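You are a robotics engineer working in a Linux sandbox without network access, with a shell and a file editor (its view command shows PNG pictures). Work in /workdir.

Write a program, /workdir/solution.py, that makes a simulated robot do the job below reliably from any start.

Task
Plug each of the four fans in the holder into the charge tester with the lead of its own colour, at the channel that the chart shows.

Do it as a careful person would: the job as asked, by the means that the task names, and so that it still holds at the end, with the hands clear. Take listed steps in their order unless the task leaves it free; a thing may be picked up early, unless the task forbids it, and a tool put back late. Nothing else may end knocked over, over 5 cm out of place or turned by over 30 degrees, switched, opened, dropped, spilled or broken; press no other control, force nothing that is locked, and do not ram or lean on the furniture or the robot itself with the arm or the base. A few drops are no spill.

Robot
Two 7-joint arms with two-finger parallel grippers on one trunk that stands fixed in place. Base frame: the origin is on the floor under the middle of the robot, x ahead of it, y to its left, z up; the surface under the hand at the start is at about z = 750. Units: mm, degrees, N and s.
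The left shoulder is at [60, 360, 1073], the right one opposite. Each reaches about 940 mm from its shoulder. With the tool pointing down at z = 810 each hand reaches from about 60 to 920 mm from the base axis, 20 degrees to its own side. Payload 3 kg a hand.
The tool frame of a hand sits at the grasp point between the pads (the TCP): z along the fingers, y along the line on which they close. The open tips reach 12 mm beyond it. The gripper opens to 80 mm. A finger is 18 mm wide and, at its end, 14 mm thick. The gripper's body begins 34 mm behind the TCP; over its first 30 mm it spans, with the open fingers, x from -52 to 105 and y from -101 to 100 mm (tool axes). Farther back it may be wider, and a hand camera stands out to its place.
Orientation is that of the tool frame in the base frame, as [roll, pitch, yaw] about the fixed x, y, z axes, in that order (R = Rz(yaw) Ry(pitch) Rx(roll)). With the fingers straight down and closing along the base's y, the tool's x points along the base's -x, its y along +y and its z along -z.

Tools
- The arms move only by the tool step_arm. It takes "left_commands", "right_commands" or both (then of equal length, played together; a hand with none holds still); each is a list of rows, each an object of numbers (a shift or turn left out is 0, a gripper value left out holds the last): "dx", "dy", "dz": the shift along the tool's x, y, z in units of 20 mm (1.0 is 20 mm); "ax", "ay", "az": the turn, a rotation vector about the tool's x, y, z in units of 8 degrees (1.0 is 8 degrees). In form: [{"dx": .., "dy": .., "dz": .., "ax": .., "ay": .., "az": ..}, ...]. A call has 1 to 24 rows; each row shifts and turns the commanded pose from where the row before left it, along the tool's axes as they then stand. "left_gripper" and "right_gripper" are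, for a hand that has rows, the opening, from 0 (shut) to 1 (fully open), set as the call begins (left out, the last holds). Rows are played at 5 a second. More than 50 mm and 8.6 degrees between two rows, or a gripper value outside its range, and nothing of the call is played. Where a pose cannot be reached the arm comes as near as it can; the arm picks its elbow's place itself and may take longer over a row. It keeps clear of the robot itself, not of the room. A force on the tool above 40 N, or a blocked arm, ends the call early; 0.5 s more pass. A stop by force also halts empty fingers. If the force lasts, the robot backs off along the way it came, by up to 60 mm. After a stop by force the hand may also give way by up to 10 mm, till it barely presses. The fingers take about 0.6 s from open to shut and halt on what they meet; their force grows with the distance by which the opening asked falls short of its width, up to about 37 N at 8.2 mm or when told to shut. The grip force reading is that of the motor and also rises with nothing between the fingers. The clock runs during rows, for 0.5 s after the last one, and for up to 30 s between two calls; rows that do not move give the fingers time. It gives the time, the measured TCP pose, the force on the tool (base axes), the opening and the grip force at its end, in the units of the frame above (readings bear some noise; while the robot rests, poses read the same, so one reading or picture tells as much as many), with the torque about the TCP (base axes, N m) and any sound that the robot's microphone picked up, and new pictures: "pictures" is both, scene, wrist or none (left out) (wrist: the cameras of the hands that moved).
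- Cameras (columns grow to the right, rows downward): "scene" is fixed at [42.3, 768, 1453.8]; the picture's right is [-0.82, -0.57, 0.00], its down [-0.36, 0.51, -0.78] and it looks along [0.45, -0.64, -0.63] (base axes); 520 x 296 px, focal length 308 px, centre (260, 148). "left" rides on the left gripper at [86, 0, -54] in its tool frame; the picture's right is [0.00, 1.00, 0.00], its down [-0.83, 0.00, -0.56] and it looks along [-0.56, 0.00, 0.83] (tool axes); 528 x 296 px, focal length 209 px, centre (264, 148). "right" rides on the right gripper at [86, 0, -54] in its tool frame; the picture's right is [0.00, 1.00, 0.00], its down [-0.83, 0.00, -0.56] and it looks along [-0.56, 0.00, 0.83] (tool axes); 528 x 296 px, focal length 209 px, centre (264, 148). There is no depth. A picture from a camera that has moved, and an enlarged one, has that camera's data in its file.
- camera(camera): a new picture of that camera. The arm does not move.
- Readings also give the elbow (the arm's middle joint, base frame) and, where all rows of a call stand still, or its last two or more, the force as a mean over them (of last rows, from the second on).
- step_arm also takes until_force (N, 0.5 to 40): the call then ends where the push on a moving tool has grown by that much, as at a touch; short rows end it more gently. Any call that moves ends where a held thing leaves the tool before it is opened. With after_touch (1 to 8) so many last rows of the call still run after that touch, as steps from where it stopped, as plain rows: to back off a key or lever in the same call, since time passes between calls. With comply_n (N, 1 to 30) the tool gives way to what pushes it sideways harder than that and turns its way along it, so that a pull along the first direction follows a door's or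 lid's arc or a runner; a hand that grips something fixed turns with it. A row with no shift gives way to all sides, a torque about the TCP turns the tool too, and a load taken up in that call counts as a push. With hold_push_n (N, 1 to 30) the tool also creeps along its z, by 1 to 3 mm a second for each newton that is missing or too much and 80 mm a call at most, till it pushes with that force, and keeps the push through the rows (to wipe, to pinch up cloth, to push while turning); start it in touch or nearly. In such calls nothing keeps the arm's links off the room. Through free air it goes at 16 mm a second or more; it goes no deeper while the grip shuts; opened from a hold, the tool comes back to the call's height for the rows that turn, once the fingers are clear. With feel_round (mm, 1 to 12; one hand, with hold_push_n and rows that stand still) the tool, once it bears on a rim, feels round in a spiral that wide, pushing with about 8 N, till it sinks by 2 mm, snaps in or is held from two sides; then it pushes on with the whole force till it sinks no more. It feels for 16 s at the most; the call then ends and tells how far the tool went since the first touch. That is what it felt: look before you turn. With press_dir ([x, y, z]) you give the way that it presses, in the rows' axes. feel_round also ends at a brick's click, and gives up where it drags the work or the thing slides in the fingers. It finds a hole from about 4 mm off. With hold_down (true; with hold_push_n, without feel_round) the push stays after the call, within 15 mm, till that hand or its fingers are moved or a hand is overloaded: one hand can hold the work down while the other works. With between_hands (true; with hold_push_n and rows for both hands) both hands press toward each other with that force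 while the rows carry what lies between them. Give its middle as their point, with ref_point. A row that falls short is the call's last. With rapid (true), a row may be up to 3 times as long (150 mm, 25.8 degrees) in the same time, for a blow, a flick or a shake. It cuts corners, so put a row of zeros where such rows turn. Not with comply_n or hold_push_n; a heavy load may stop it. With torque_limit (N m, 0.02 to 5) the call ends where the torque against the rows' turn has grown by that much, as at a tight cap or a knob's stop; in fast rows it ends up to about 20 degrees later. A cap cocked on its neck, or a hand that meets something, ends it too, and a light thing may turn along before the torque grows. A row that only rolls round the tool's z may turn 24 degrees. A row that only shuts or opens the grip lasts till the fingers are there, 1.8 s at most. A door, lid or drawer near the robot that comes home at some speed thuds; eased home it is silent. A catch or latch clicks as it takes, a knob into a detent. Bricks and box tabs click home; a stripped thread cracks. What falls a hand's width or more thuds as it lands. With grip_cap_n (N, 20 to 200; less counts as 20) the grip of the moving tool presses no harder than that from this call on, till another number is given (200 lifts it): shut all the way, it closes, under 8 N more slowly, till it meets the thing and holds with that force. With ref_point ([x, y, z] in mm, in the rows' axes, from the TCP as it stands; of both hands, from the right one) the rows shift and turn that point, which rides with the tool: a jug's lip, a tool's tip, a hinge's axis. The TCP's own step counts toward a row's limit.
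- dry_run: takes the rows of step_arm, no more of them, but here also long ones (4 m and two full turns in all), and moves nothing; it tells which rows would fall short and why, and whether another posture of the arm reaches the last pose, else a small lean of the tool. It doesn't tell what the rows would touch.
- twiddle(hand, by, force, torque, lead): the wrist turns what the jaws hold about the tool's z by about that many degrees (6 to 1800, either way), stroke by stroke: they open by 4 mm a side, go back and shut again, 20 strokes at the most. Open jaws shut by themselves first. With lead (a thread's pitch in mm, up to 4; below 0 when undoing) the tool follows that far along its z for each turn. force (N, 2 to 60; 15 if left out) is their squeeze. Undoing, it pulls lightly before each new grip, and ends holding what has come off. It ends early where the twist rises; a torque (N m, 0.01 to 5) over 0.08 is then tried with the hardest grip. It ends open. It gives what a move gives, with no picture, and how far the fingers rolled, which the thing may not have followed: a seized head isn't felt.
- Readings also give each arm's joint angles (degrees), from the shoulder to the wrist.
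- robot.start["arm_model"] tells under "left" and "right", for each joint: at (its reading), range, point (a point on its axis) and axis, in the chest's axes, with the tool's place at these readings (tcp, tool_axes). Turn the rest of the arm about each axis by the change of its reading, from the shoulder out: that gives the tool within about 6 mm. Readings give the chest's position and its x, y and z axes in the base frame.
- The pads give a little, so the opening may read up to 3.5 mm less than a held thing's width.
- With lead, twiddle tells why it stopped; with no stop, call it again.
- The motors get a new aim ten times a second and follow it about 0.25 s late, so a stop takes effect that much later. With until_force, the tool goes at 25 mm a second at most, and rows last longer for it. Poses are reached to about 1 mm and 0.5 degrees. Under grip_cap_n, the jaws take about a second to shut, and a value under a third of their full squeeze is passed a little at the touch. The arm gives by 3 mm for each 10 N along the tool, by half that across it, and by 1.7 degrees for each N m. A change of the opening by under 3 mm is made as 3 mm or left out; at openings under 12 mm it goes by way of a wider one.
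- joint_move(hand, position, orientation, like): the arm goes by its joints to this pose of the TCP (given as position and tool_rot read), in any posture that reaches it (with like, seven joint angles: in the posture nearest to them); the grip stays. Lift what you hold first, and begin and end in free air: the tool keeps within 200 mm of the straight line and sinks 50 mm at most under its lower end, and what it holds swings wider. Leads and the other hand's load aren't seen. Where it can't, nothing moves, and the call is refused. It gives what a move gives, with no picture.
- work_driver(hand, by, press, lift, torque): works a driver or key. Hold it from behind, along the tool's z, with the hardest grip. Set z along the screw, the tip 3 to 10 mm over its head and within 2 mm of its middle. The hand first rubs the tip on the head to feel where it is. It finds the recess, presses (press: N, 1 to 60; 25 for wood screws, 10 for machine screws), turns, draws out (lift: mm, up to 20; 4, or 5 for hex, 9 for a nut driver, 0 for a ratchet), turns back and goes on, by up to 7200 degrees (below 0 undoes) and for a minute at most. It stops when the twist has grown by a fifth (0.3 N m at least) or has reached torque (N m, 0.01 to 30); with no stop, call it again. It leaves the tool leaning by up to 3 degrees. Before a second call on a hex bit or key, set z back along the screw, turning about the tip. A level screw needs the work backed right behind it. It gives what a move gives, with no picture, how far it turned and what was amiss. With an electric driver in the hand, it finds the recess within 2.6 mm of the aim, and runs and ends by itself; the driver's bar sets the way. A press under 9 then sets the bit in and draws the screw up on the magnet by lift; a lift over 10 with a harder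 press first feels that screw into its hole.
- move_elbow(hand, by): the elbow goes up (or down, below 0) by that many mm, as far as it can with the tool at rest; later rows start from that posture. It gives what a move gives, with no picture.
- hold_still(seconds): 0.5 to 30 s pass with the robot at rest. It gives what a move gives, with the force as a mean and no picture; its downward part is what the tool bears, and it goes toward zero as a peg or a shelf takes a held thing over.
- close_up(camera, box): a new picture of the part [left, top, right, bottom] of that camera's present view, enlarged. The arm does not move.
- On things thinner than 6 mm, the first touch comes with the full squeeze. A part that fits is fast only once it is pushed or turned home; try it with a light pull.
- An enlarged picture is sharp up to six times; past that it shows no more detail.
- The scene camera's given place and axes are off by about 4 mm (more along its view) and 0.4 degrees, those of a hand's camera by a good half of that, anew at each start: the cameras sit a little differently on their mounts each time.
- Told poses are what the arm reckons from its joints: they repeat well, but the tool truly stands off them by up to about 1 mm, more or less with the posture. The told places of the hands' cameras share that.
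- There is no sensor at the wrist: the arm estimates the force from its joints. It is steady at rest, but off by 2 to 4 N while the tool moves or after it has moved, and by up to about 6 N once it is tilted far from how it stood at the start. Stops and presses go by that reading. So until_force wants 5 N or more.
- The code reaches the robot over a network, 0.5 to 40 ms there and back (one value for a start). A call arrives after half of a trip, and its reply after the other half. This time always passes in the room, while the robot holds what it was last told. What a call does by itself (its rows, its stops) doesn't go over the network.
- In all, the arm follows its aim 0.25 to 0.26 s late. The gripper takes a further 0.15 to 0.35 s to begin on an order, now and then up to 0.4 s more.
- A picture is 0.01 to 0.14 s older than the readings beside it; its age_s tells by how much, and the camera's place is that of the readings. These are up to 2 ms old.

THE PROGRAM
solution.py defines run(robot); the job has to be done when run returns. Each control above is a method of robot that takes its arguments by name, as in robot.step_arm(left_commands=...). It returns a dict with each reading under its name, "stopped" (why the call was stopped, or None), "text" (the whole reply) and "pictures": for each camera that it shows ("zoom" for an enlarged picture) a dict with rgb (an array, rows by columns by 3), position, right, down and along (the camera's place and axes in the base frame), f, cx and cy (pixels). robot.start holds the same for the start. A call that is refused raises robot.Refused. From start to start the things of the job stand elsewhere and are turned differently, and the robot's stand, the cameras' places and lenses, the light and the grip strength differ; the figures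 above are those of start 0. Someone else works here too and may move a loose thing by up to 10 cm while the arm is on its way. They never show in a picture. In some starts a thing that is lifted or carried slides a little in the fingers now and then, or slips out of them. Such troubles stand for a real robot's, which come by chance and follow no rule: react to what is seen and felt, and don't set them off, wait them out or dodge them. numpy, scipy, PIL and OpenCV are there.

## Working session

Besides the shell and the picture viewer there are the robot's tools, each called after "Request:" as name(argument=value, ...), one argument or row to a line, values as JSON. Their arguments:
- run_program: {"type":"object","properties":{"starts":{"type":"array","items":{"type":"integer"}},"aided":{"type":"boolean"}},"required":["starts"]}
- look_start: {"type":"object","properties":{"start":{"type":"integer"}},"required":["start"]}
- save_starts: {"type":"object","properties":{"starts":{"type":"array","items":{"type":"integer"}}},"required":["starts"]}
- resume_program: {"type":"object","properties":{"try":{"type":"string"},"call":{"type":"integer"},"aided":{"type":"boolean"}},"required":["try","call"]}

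Start 0 reads:
t: 0.0
left_position: [511.6, 427.9, 1131.7]
left_tool_rot: [-180.0, 0.0, 180.0]
left_force: [0.0, 0.0, 0.0]
left_wrist_torque: [0.0, 0.0, 0.0]
left_grip_width: 80.0
left_gripper_force: 0.2
left_joint angles: [-8.6, -18.0, 0.1, 129.0, 0.0, 69.0, -8.6]
left_elbow: [40.9, 357.1, 1398.9]
right_position: [554.7, -144.2, 1047.2]
right_tool_rot: [180.0, -0.2, 180.0]
right_force: [0.0, 0.0, 0.0]
right_wrist_torque: [0.0, 0.0, 0.0]
right_grip_width: 80.0
right_gripper_force: 0.1
right_joint angles: [19.5, 0.1, 4.0, 122.0, 0.0, 58.0, 23.5]
right_elbow: [136.0, -326.8, 1389.0]
chest position: [-0.1, -0.0, 1072.9]
chest axes: [[1.0, 0.0004, 0.0], [-0.0004, 1.0, 0.0], [0.0, 0.0, 1.0]]
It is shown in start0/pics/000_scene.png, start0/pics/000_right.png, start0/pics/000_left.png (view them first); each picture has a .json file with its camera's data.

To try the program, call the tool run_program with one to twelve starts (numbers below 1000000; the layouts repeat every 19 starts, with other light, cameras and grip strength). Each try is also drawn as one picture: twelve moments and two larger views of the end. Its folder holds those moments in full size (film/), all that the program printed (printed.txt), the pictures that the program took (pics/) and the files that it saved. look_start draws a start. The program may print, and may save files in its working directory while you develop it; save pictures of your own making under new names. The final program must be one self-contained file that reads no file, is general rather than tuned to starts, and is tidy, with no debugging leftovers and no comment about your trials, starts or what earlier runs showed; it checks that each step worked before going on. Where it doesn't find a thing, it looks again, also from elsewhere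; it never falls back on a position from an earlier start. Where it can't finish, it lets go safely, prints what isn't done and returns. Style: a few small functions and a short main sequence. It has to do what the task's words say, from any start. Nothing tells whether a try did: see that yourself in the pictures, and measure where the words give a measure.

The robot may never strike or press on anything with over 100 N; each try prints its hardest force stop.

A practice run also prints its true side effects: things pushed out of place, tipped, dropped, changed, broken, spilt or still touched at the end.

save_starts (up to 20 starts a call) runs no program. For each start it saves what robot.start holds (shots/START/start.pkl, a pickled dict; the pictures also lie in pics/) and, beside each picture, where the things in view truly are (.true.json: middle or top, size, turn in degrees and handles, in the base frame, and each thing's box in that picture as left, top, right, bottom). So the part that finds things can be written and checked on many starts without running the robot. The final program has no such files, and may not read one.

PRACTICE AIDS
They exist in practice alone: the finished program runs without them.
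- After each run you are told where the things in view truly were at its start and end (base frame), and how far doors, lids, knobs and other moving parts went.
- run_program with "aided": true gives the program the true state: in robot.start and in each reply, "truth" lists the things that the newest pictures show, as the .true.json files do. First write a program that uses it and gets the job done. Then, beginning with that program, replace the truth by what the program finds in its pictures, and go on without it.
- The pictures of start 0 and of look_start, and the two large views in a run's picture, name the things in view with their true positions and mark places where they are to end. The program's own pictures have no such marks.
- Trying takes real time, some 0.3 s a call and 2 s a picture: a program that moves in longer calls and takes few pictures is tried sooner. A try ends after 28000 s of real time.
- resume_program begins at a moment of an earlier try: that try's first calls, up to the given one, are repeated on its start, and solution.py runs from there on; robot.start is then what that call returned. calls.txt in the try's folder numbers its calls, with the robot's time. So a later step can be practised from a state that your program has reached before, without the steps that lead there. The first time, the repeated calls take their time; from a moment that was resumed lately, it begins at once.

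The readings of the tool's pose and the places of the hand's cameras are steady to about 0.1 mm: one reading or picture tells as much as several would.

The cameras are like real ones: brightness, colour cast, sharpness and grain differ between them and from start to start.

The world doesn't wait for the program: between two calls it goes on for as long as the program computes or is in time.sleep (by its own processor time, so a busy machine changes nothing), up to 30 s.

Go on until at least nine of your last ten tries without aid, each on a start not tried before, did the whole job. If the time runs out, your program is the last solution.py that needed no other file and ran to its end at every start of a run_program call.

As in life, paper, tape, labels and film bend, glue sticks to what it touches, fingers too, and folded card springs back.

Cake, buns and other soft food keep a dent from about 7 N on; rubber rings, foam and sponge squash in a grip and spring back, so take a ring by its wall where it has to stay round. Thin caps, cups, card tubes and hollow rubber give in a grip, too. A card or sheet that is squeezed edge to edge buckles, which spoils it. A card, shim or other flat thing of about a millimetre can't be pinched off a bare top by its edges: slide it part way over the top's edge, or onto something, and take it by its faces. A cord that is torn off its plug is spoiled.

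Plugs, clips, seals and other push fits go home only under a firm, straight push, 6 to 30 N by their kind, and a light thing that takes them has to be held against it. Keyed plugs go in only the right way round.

```bash
cd /workdir; ls -laR . | head -50; cat start0/pics/*.json; nproc; free -g; python3 -V
```

```text
.:
total 16
drwxr-xr-x  4 agent agent 4096 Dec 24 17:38 .
drwxr-xr-x 22 root  root  4096 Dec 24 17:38 ..
drwxr-xr-x  2 agent agent 4096 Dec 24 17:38 pics
drwxr-xr-x  3 agent agent 4096 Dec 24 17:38 start0

./pics:
total 8
drwxr-xr-x 2 agent agent 4096 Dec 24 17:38 .
drwxr-xr-x 4 agent agent 4096 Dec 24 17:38 ..

./start0:
total 12
drwxr-xr-x 3 agent agent 4096 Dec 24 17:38 .
drwxr-xr-x 4 agent agent 4096 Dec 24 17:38 ..
drwxr-xr-x 2 agent agent 4096 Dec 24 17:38 pics

./start0/pics:
total 784
drwxr-xr-x 2 agent agent   4096 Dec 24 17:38 .
drwxr-xr-x 3 agent agent   4096 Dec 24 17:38 ..
-rw-r--r-- 1 agent agent    194 Jan  1  1970 000_left.json
-rw-r--r-- 1 agent agent 258530 Jan  1  1970 000_left.png
-rw-r--r-- 1 agent agent    195 Jan  1  1970 000_right.json
-rw-r--r-- 1 agent agent 249561 Jan  1  1970 000_right.png
-rw-r--r-- 1 agent agent    195 Jan  1  1970 000_scene.json
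-rw-r--r-- 1 agent agent 267683 Jan  1  1970 000_scene.png
{"position": [426.2, 428.4, 1186.0], "right": [-0.0015, 1.0, -0.0001], "down": [0.8273, 0.0013, 0.5619], "along": [0.5619, 0.0007, -0.8273], "f": 209.4, "cx": 264.0, "cy": 148.0, "age_s": 0.042}{"position": [470.2, -144.7, 1100.8], "right": [-0.0014, 1.0, -0.0003], "down": [0.8288, 0.0013, 0.5596], "along": [0.5596, 0.0005, -0.8288], "f": 209.4, "cx": 264.0, "cy": 148.0, "age_s": 0.039}{"position": [42.3, 768.0, 1453.8], "right": [-0.8202, -0.572, 0.0], "down": [-0.3577, 0.5129, -0.7804], "along": [0.4464, -0.6401, -0.6253], "f": 308.4, "cx": 260.0, "cy": 148.0, "age_s": 0.068}2
               total        used        free      shared  buff/cache   available
Mem:               3           0           3           0           0           3
Swap:              0           0           0
Python 3.13.15
```

View /workdir/start0/pics/000_scene.png

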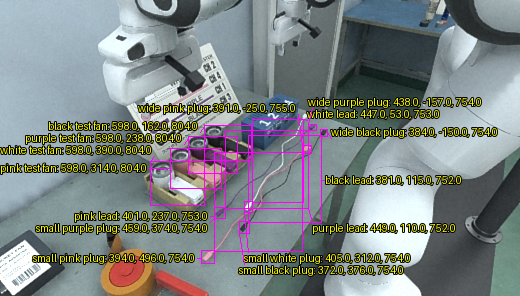

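View /workdir/start0/pics/000_right.png

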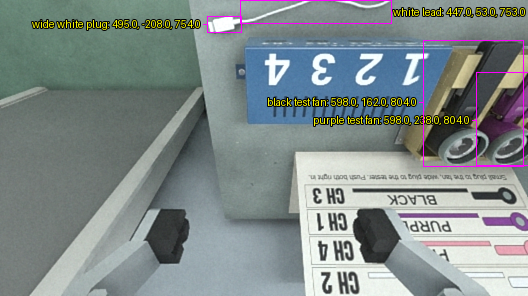

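View /workdir/start0/pics/000_left.png

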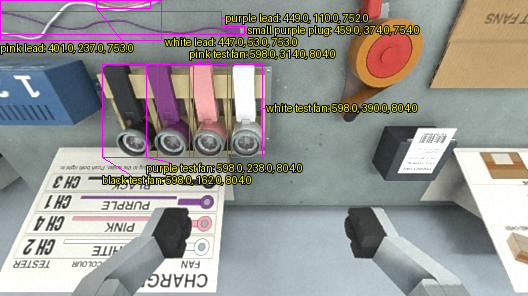

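Request:
save_starts(
  starts=[0,1,2,3,4,5,6,7,8,9,10,11,12,13,14,15,16,17,18],
)

```text
shots/0: start.pkl, pics/000_scene.true.json, pics/000_right.true.json, pics/000_left.true.json
shots/1: start.pkl, pics/000_scene.true.json, pics/000_right.true.json, pics/000_left.true.json
shots/2: start.pkl, pics/000_scene.true.json, pics/000_right.true.json, pics/000_left.true.json
shots/3: start.pkl, pics/000_scene.true.json, pics/000_right.true.json, pics/000_left.true.json
shots/4: start.pkl, pics/000_scene.true.json, pics/000_right.true.json, pics/000_left.true.json
shots/5: start.pkl, pics/000_scene.true.json, pics/000_right.true.json, pics/000_left.true.json
shots/6: start.pkl, pics/000_scene.true.json, pics/000_right.true.json, pics/000_left.true.json
shots/7: start.pkl, pics/000_scene.true.json, pics/000_right.true.json, pics/000_left.true.json
shots/8: start.pkl, pics/000_scene.true.json, pics/000_right.true.json, pics/000_left.true.json
shots/9: start.pkl, pics/000_scene.true.json, pics/000_right.true.json, pics/000_left.true.json
shots/10: start.pkl, pics/000_scene.true.json, pics/000_right.true.json, pics/000_left.true.json
shots/11: start.pkl, pics/000_scene.true.json, pics/000_right.true.json, pics/000_left.true.json
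shots/12: start.pkl, pics/000_scene.true.json, pics/000_right.true.json, pics/000_left.true.json
shots/13: start.pkl, pics/000_scene.true.json, pics/000_right.true.json, pics/000_left.true.json
shots/14: start.pkl, pics/000_scene.true.json, pics/000_right.true.json, pics/000_left.true.json
shots/15: start.pkl, pics/000_scene.true.json, pics/000_right.true.json, pics/000_left.true.json
shots/16: start.pkl, pics/000_scene.true.json, pics/000_right.true.json, pics/000_left.true.json
shots/17: start.pkl, pics/000_scene.true.json, pics/000_right.true.json, pics/000_left.true.json
shots/18: start.pkl, pics/000_scene.true.json, pics/000_right.true.json, pics/000_left.true.json
```

```bash
cd /workdir; ls -R shots/0; for f in shots/0/pics/*.true.json; do echo $f; cat $f; echo; done; python3 -c "
import pickle
d=pickle.load(open('shots/0/start.pkl','rb'))
for k,v in d.items():
    if k=='pictures':
        for c,p in v.items(): print(c,{a:(b if a!='rgb' else b.shape) for a,b in p.items()})
    else: print(k,v)
"; pip list 2>/dev/null
```

```text
shots/0:
pics
start.pkl

shots/0/pics:
000_left.json
000_left.png
000_left.true.json
000_right.json
000_right.png
000_right.true.json
000_scene.json
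000_scene.png
000_scene.true.json
shots/0/pics/000_left.true.json
{"time_s": 0.0, "things": [{"name": "white lead", "centre": [447.0, 53.0, 753.0], "corners": [[408.0, 289.0, 754.0], [490.0, -182.0, 754.0], [490.0, -182.0, 754.0], [408.0, 289.0, 754.0]], "top_z": 755.0, "box": [0, 0, 161, 40]}, {"name": "small white plug", "centre": [405.0, 312.0, 754.0], "size": [12.0, 8.0, 30.0], "yaw": 8.0, "tilt": 90, "foot_top_z": [750.0, 757.0]}, {"name": "wide white plug", "centre": [495.0, -208.0, 754.0], "size": [16.0, 9.0, 37.0], "yaw": -170.0, "tilt": 90, "foot_top_z": [750.0, 759.0]}, {"name": "pink lead", "centre": [401.0, 237.0, 753.0], "corners": [[393.0, 473.0, 754.0], [395.0, 1.0, 754.0], [395.0, 1.0, 754.0], [393.0, 473.0, 754.0]], "top_z": 756.0, "box": [96, 0, 150, 8]}, {"name": "small pink plug", "centre": [394.0, 496.0, 754.0], "size": [12.0, 8.0, 30.0], "yaw": -2.0, "tilt": 90, "foot_top_z": [750.0, 757.0]}, {"name": "wide pink plug", "centre": [391.0, -25.0, 755.0], "size": [16.0, 9.0, 37.0], "yaw": 171.0, "tilt": 90, "foot_top_z": [750.0, 759.0]}, {"name": "purple lead", "centre": [449.0, 110.0, 752.0], "corners": [[439.0, -130.0, 754.0], [439.0, -130.0, 754.0], [458.0, 351.0, 754.0], [458.0, 351.0, 754.0]], "top_z": 754.0, "box": [0, 11, 221, 34]}, {"name": "small purple plug", "centre": [459.0, 374.0, 754.0], "size": [12.0, 8.0, 30.0], "yaw": -2.0, "tilt": 90, "foot_top_z": [750.0, 757.0], "box": [221, 26, 244, 34]}, {"name": "wide purple plug", "centre": [438.0, -157.0, 754.0], "size": [16.0, 9.0, 37.0], "yaw": 178.0, "tilt": 90, "foot_top_z": [750.0, 759.0]}, {"name": "black lead", "centre": [381.0, 115.0, 752.0], "corners": [[374.0, 353.0, 754.0], [383.0, -124.0, 754.0], [383.0, -124.0, 754.0], [374.0, 353.0, 754.0]], "top_z": 754.0}, {"name": "small black plug",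 "centre": [372.0, 376.0, 754.0], "size": [12.0, 8.0, 30.0], "yaw": 3.0, "tilt": 90, "foot_top_z": [750.0, 757.0]}, {"name": "wide black plug", "centre": [384.0, -150.0, 754.0], "size": [16.0, 9.0, 37.0], "yaw": -178.0, "tilt": 90, "foot_top_z": [750.0, 759.0]}, {"name": "white test fan", "centre": [598.0, 390.0, 804.0], "size": [176.0, 62.0, 68.0], "yaw": -180.0, "tilt": 0, "foot_top_z": [770.0, 838.0], "box": [231, 64, 262, 157]}, {"name": "pink test fan", "centre": [598.0, 314.0, 804.0], "size": [176.0, 62.0, 68.0], "yaw": -180.0, "tilt": 0, "foot_top_z": [770.0, 838.0], "box": [189, 64, 227, 157]}, {"name": "purple test fan", "centre": [598.0, 238.0, 804.0], "size": [176.0, 62.0, 68.0], "yaw": -180.0, "tilt": 0, "foot_top_z": [770.0, 838.0], "box": [146, 64, 193, 157]}, {"name": "black test fan", "centre": [598.0, 162.0, 804.0], "size": [176.0, 62.0, 68.0], "yaw": -180.0, "tilt": 0, "foot_top_z": [770.0, 838.0], "box": [102, 64, 157, 157]}]}
shots/0/pics/000_right.true.json
{"time_s": 0.0, "things": [{"name": "white lead", "centre": [447.0, 53.0, 753.0], "corners": [[408.0, 289.0, 754.0], [490.0, -182.0, 754.0], [490.0, -182.0, 754.0], [408.0, 289.0, 754.0]], "top_z": 755.0, "box": [240, 0, 391, 23]}, {"name": "small white plug", "centre": [405.0, 312.0, 754.0], "size": [12.0, 8.0, 30.0], "yaw": 8.0, "tilt": 90, "foot_top_z": [750.0, 757.0]}, {"name": "wide white plug", "centre": [495.0, -208.0, 754.0], "size": [16.0, 9.0, 37.0], "yaw": -170.0, "tilt": 90, "foot_top_z": [750.0, 759.0], "box": [207, 16, 241, 32]}, {"name": "pink lead", "centre": [401.0, 237.0, 753.0], "corners": [[393.0, 473.0, 754.0], [395.0, 1.0, 754.0], [395.0, 1.0, 754.0], [393.0, 473.0, 754.0]], "top_z": 756.0}, {"name": "small pink plug", "centre": [394.0, 496.0, 754.0], "size": [12.0, 8.0, 30.0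], "yaw": -2.0, "tilt": 90, "foot_top_z": [750.0, 757.0]}, {"name": "wide pink plug", "centre": [391.0, -25.0, 755.0], "size": [16.0, 9.0, 37.0], "yaw": 171.0, "tilt": 90, "foot_top_z": [750.0, 759.0]}, {"name": "purple lead", "centre": [449.0, 110.0, 752.0], "corners": [[439.0, -130.0, 754.0], [439.0, -130.0, 754.0], [458.0, 351.0, 754.0], [458.0, 351.0, 754.0]], "top_z": 754.0}, {"name": "small purple plug", "centre": [459.0, 374.0, 754.0], "size": [12.0, 8.0, 30.0], "yaw": -2.0, "tilt": 90, "foot_top_z": [750.0, 757.0]}, {"name": "wide purple plug", "centre": [438.0, -157.0, 754.0], "size": [16.0, 9.0, 37.0], "yaw": 178.0, "tilt": 90, "foot_top_z": [750.0, 759.0]}, {"name": "black lead", "centre": [381.0, 115.0, 752.0], "corners": [[374.0, 353.0, 754.0], [383.0, -124.0, 754.0], [383.0, -124.0, 754.0], [374.0, 353.0, 754.0]], "top_z": 754.0}, {"name": "small black plug", "centre": [372.0, 376.0, 754.0], "size": [12.0, 8.0, 30.0], "yaw": 3.0, "tilt": 90, "foot_top_z": [750.0, 757.0]}, {"name": "wide black plug", "centre": [384.0, -150.0, 754.0], "size": [16.0, 9.0, 37.0], "yaw": -178.0, "tilt": 90, "foot_top_z": [750.0, 759.0]}, {"name": "white test fan", "centre": [598.0, 390.0, 804.0], "size": [176.0, 62.0, 68.0], "yaw": -180.0, "tilt": 0, "foot_top_z": [770.0, 838.0]}, {"name": "pink test fan", "centre": [598.0, 314.0, 804.0], "size": [176.0, 62.0, 68.0], "yaw": -180.0, "tilt": 0, "foot_top_z": [770.0, 838.0]}, {"name": "purple test fan", "centre": [598.0, 238.0, 804.0], "size": [176.0, 62.0, 68.0], "yaw": -180.0, "tilt": 0, "foot_top_z": [770.0, 838.0], "box": [476, 72, 528, 165]}, {"name": "black test fan", "centre": [598.0, 162.0, 804.0], "size": [176.0, 62.0, 68.0], "yaw": -180.0, "tilt": 0, "foot_top_z": [770.0, 838.0], "box": [423, 40, 523, 166]}]}
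shots/0/pics/000_scene.true.json
{"time_s": 0.0, "things": [{"name": "white lead", "centre": [447.0, 53.0, 753.0], "corners": [[408.0, 289.0, 754.0], [490.0, -182.0, 754.0], [490.0, -182.0, 754.0], [408.0, 289.0, 754.0]], "top_z": 755.0, "box": [252, 119, 303, 202]}, {"name": "small white plug", "centre": [405.0, 312.0, 754.0], "size": [12.0, 8.0, 30.0], "yaw": 8.0, "tilt": 90, "foot_top_z": [750.0, 757.0], "box": [244, 201, 252, 212]}, {"name": "wide white plug", "centre": [495.0, -208.0, 754.0], "size": [16.0, 9.0, 37.0], "yaw": -170.0, "tilt": 90, "foot_top_z": [750.0, 759.0]}, {"name": "pink lead", "centre": [401.0, 237.0, 753.0], "corners": [[393.0, 473.0, 754.0], [395.0, 1.0, 754.0], [395.0, 1.0, 754.0], [393.0, 473.0, 754.0]], "top_z": 756.0, "box": [214, 152, 302, 251]}, {"name": "small pink plug", "centre": [394.0, 496.0, 754.0], "size": [12.0, 8.0, 30.0], "yaw": -2.0, "tilt": 90, "foot_top_z": [750.0, 757.0], "box": [201, 250, 214, 263]}, {"name": "wide pink plug", "centre": [391.0, -25.0, 755.0], "size": [16.0, 9.0, 37.0], "yaw": 171.0, "tilt": 90, "foot_top_z": [750.0, 759.0], "box": [302, 145, 311, 153]}, {"name": "purple lead", "centre": [449.0, 110.0, 752.0], "corners": [[439.0, -130.0, 754.0], [439.0, -130.0, 754.0], [458.0, 351.0, 754.0], [458.0, 351.0, 754.0]], "top_z": 754.0, "box": [225, 130, 308, 208]}, {"name": "small purple plug", "centre": [459.0, 374.0, 754.0], "size": [12.0, 8.0, 30.0], "yaw": -2.0, "tilt": 90, "foot_top_z": [750.0, 757.0], "box": [214, 207, 225, 218]}, {"name": "wide purple plug", "centre": [438.0, -157.0, 754.0], "size": [16.0, 9.0, 37.0], "yaw": 178.0, "tilt": 90, "foot_top_z": [750.0, 759.0], "box": [308, 124, 316, 130]}, {"name": "black lead", "centre": [381.0, 115.0, 752.0], "corners": [[374.0, 353.0, 754.0], [383.0, -124.0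, 754.0], [383.0, -124.0, 754.0], [374.0, 353.0, 754.0]], "top_z": 754.0, "box": [248, 135, 321, 222]}, {"name": "small black plug", "centre": [372.0, 376.0, 754.0], "size": [12.0, 8.0, 30.0], "yaw": 3.0, "tilt": 90, "foot_top_z": [750.0, 757.0], "box": [239, 221, 249, 233]}, {"name": "wide black plug", "centre": [384.0, -150.0, 754.0], "size": [16.0, 9.0, 37.0], "yaw": -178.0, "tilt": 90, "foot_top_z": [750.0, 759.0], "box": [320, 129, 327, 136]}, {"name": "white test fan", "centre": [598.0, 390.0, 804.0], "size": [176.0, 62.0, 68.0], "yaw": -180.0, "tilt": 0, "foot_top_z": [770.0, 838.0], "box": [150, 161, 204, 205]}, {"name": "pink test fan", "centre": [598.0, 314.0, 804.0], "size": [176.0, 62.0, 68.0], "yaw": -180.0, "tilt": 0, "foot_top_z": [770.0, 838.0], "box": [170, 148, 221, 188]}, {"name": "purple test fan", "centre": [598.0, 238.0, 804.0], "size": [176.0, 62.0, 68.0], "yaw": -180.0, "tilt": 0, "foot_top_z": [770.0, 838.0], "box": [188, 136, 237, 173]}, {"name": "black test fan", "centre": [598.0, 162.0, 804.0], "size": [176.0, 62.0, 68.0], "yaw": -180.0, "tilt": 0, "foot_top_z": [770.0, 838.0], "box": [204, 125, 251, 160]}]}
stopped None
text t: 0.0
left_position: [511.6, 427.9, 1131.7]
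left_tool_rot: [-180.0, 0.0, 180.0]
left_force: [0.0, 0.0, 0.0]
left_wrist_torque: [0.0, 0.0, 0.0]
left_grip_width: 80.0
left_gripper_force: 0.2
left_joint angles: [-8.6, -18.0, 0.1, 129.0, 0.0, 69.0, -8.6]
left_elbow: [40.9, 357.1, 1398.9]
right_position: [554.7, -144.2, 1047.2]
right_tool_rot: [180.0, -0.2, 180.0]
right_force: [0.0, 0.0, 0.0]
right_wrist_torque: [0.0, 0.0, 0.0]
right_grip_width: 80.0
right_gripper_force: 0.1
right_joint angles: [19.5, 0.1, 4.0, 122.0, 0.0, 58.0, 23.5]
right_elbow: [136.0, -326.8, 1389.0]
chest position: [-0.1, -0.0, 1072.9]
chest axes: [[1.0, 0.0004, 0.0], [-0.0004, 1.0, 0.0], [0.0, 0.0, 1.0]]
t 0.0
left_position [511.6, 427.9, 1131.7]
left_tool_rot [-180.0, 0.0, 180.0]
left_force [0.0, 0.0, 0.0]
left_wrist_torque [0.0, 0.0, 0.0]
left_grip_width 80.0
left_gripper_force 0.2
left_joint angles [-8.6, -18.0, 0.1, 129.0, 0.0, 69.0, -8.6]
left_elbow [40.9, 357.1, 1398.9]
right_position [554.7, -144.2, 1047.2]
right_tool_rot [180.0, -0.2, 180.0]
right_force [0.0, 0.0, 0.0]
right_wrist_torque [0.0, 0.0, 0.0]
right_grip_width 80.0
right_gripper_force 0.1
right_joint angles [19.5, 0.1, 4.0, 122.0, 0.0, 58.0, 23.5]
right_elbow [136.0, -326.8, 1389.0]
chest position [-0.1, -0.0, 1072.9]
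chest axes [[1.0, 0.0004, 0.0], [-0.0004, 1.0, 0.0], [0.0, 0.0, 1.0]]
scene {'position': array([  42.3,  768. , 1453.8]), 'right': array([-0.8202, -0.572 ,  0.    ]), 'down': array([-0.3577,  0.5129, -0.7804]), 'along': array([ 0.4464, -0.6401, -0.6253]), 'f': 308.4, 'cx': 260.0, 'cy': 148.0, 'age_s': 0.068, 'rgb': (296, 520, 3)}
right {'position': array([ 470.2, -144.7, 1100.8]), 'right': array([-1.4e-03,  1.0e+00, -3.0e-04]), 'down': array([0.8288, 0.0013, 0.5596]), 'along': array([ 5.596e-01,  5.000e-04, -8.288e-01]), 'f': 209.4, 'cx': 264.0, 'cy': 148.0, 'age_s': 0.039, 'rgb': (296, 528, 3)}
left {'position': array([ 426.2,  428.4, 1186. ]), 'right': array([-1.5e-03,  1.0e+00, -1.0e-04]), 'down': array([0.8273, 0.0013, 0.5619]), 'along': array([ 5.619e-01,  7.000e-04, -8.273e-01]), 'f': 209.4, 'cx': 264.0, 'cy': 148.0, 'age_s': 0.042, 'rgb': (296, 528, 3)}
arm_model {'left': {'at': [-8.62, -18.01, 0.08, 128.96, 0.02, 69.05, -8.56], 'range': [[-164.0, 164.0], [-99.0, 99.0], [-164.0, 164.0], [6.0, 174.0], [-164.0, 164.0], [-33.0, 179.0], [-209.0, 119.0]], 'point': [[60.0, 360.0, 0.0], [60.0, 360.0, 0.0], [-36.6, 345.4, 300.5], [41.0, 357.0, 326.0], [424.8, 414.7, 265.8], [424.8, 414.7, 265.8], [511.8, 427.8, 158.8]], 'axis': [[0.0, 0.0, -1.0], [-0.1499, 0.9887, 0.0], [0.3057, 0.0463, -0.951], [-0.1487, 0.9889, 0.0004], [-0.9235, -0.139, 0.3576], [-0.1488, 0.9889, 0.0], [0.0, 0.0, 1.0]], 'slides': [False, False, False, False, False, False, False], 'tcp': [511.8, 427.8, 58.8], 'tool_axes': [[-1.0, 0.0, 0.0], [0.0, 1.0, 0.0], [0.0, 0.0, -1.0]]}, 'right': {'at': [19.5, 0.11, 4.03, 122.02, 0.04, 58.02, 23.52], 'range': [[-164.0, 164.0], [-99.0, 99.0], [-164.0, 164.0], [6.0, 174.0], [-164.0, 164.0], [-33.0, 179.0], [-209.0, 119.0]], 'point': [[60.0, -360.0, 0.0], [60.0, -360.0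, 0.0], [60.6, -359.8, 316.0], [136.2, -326.9, 315.8], [474.6, -179.5, 181.4], [474.6, -179.5, 181.4], [555.0, -144.4, 74.2]], 'axis': [[0.0, 0.0, 1.0], [-0.3339, 0.9426, 0.0], [0.0019, 0.0007, 1.0], [-0.3993, 0.9168, 0.0001], [0.7763, 0.3382, -0.5319], [-0.3989, 0.917, 0.0008], [-0.0028, -0.0004, -1.0]], 'slides': [False, False, False, False, False, False, False], 'tcp': [554.7, -144.4, -25.8], 'tool_axes': [[-1.0, 0.0002, 0.0028], [0.0002, 1.0, -0.0004], [-0.0028, -0.0004, -1.0]]}}
```

```bash
cd /workdir; mkdir -p tmp; cat > sheet.py <<'E'
import pickle,sys,numpy as np
from PIL import Image
for part,rng in enumerate([range(0,5),range(5,10),range(10,15),range(15,19)]):
    rows=[]
    for s in rng:
        d=pickle.load(open(f'shots/{s}/start.pkl','rb'))
        rows.append(np.hstack([d['pictures'][c]['rgb'] for c in ('scene','left','right')]))
    Image.fromarray(np.vstack(rows)).save(f'tmp/sheet{part}.png')
E
python3 sheet.py; python3 -c "
import cv2,scipy,numpy,PIL;print(cv2.__version__,scipy.__version__,numpy.__version__,PIL.__version__)
"; python3 -c "import matplotlib"; python3 -c "import sklearn"; python3 -c "import torch"; which gcc g++; fc-list | head
```

```text
4.12.0 1.16.1 2.3.5 12.3.0Traceback (most recent call last):
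  File "<string>", line 1, in <module>
    import matplotlib
ModuleNotFoundError: No module named 'matplotlib'
Traceback (most recent call last):
  File "<string>", line 1, in <module>
    import sklearn
ModuleNotFoundError: No module named 'sklearn'
Traceback (most recent call last):
  File "<string>", line 1, in <module>
    import torch
ModuleNotFoundError: No module named 'torch'
which: no gcc in (/usr/local/sbin:/usr/local/bin:/usr/sbin:/usr/bin:/sbin:/bin)
which: no g++ in (/usr/local/sbin:/usr/local/bin:/usr/sbin:/usr/bin:/sbin:/bin)
bash: fc-list: command not found
```

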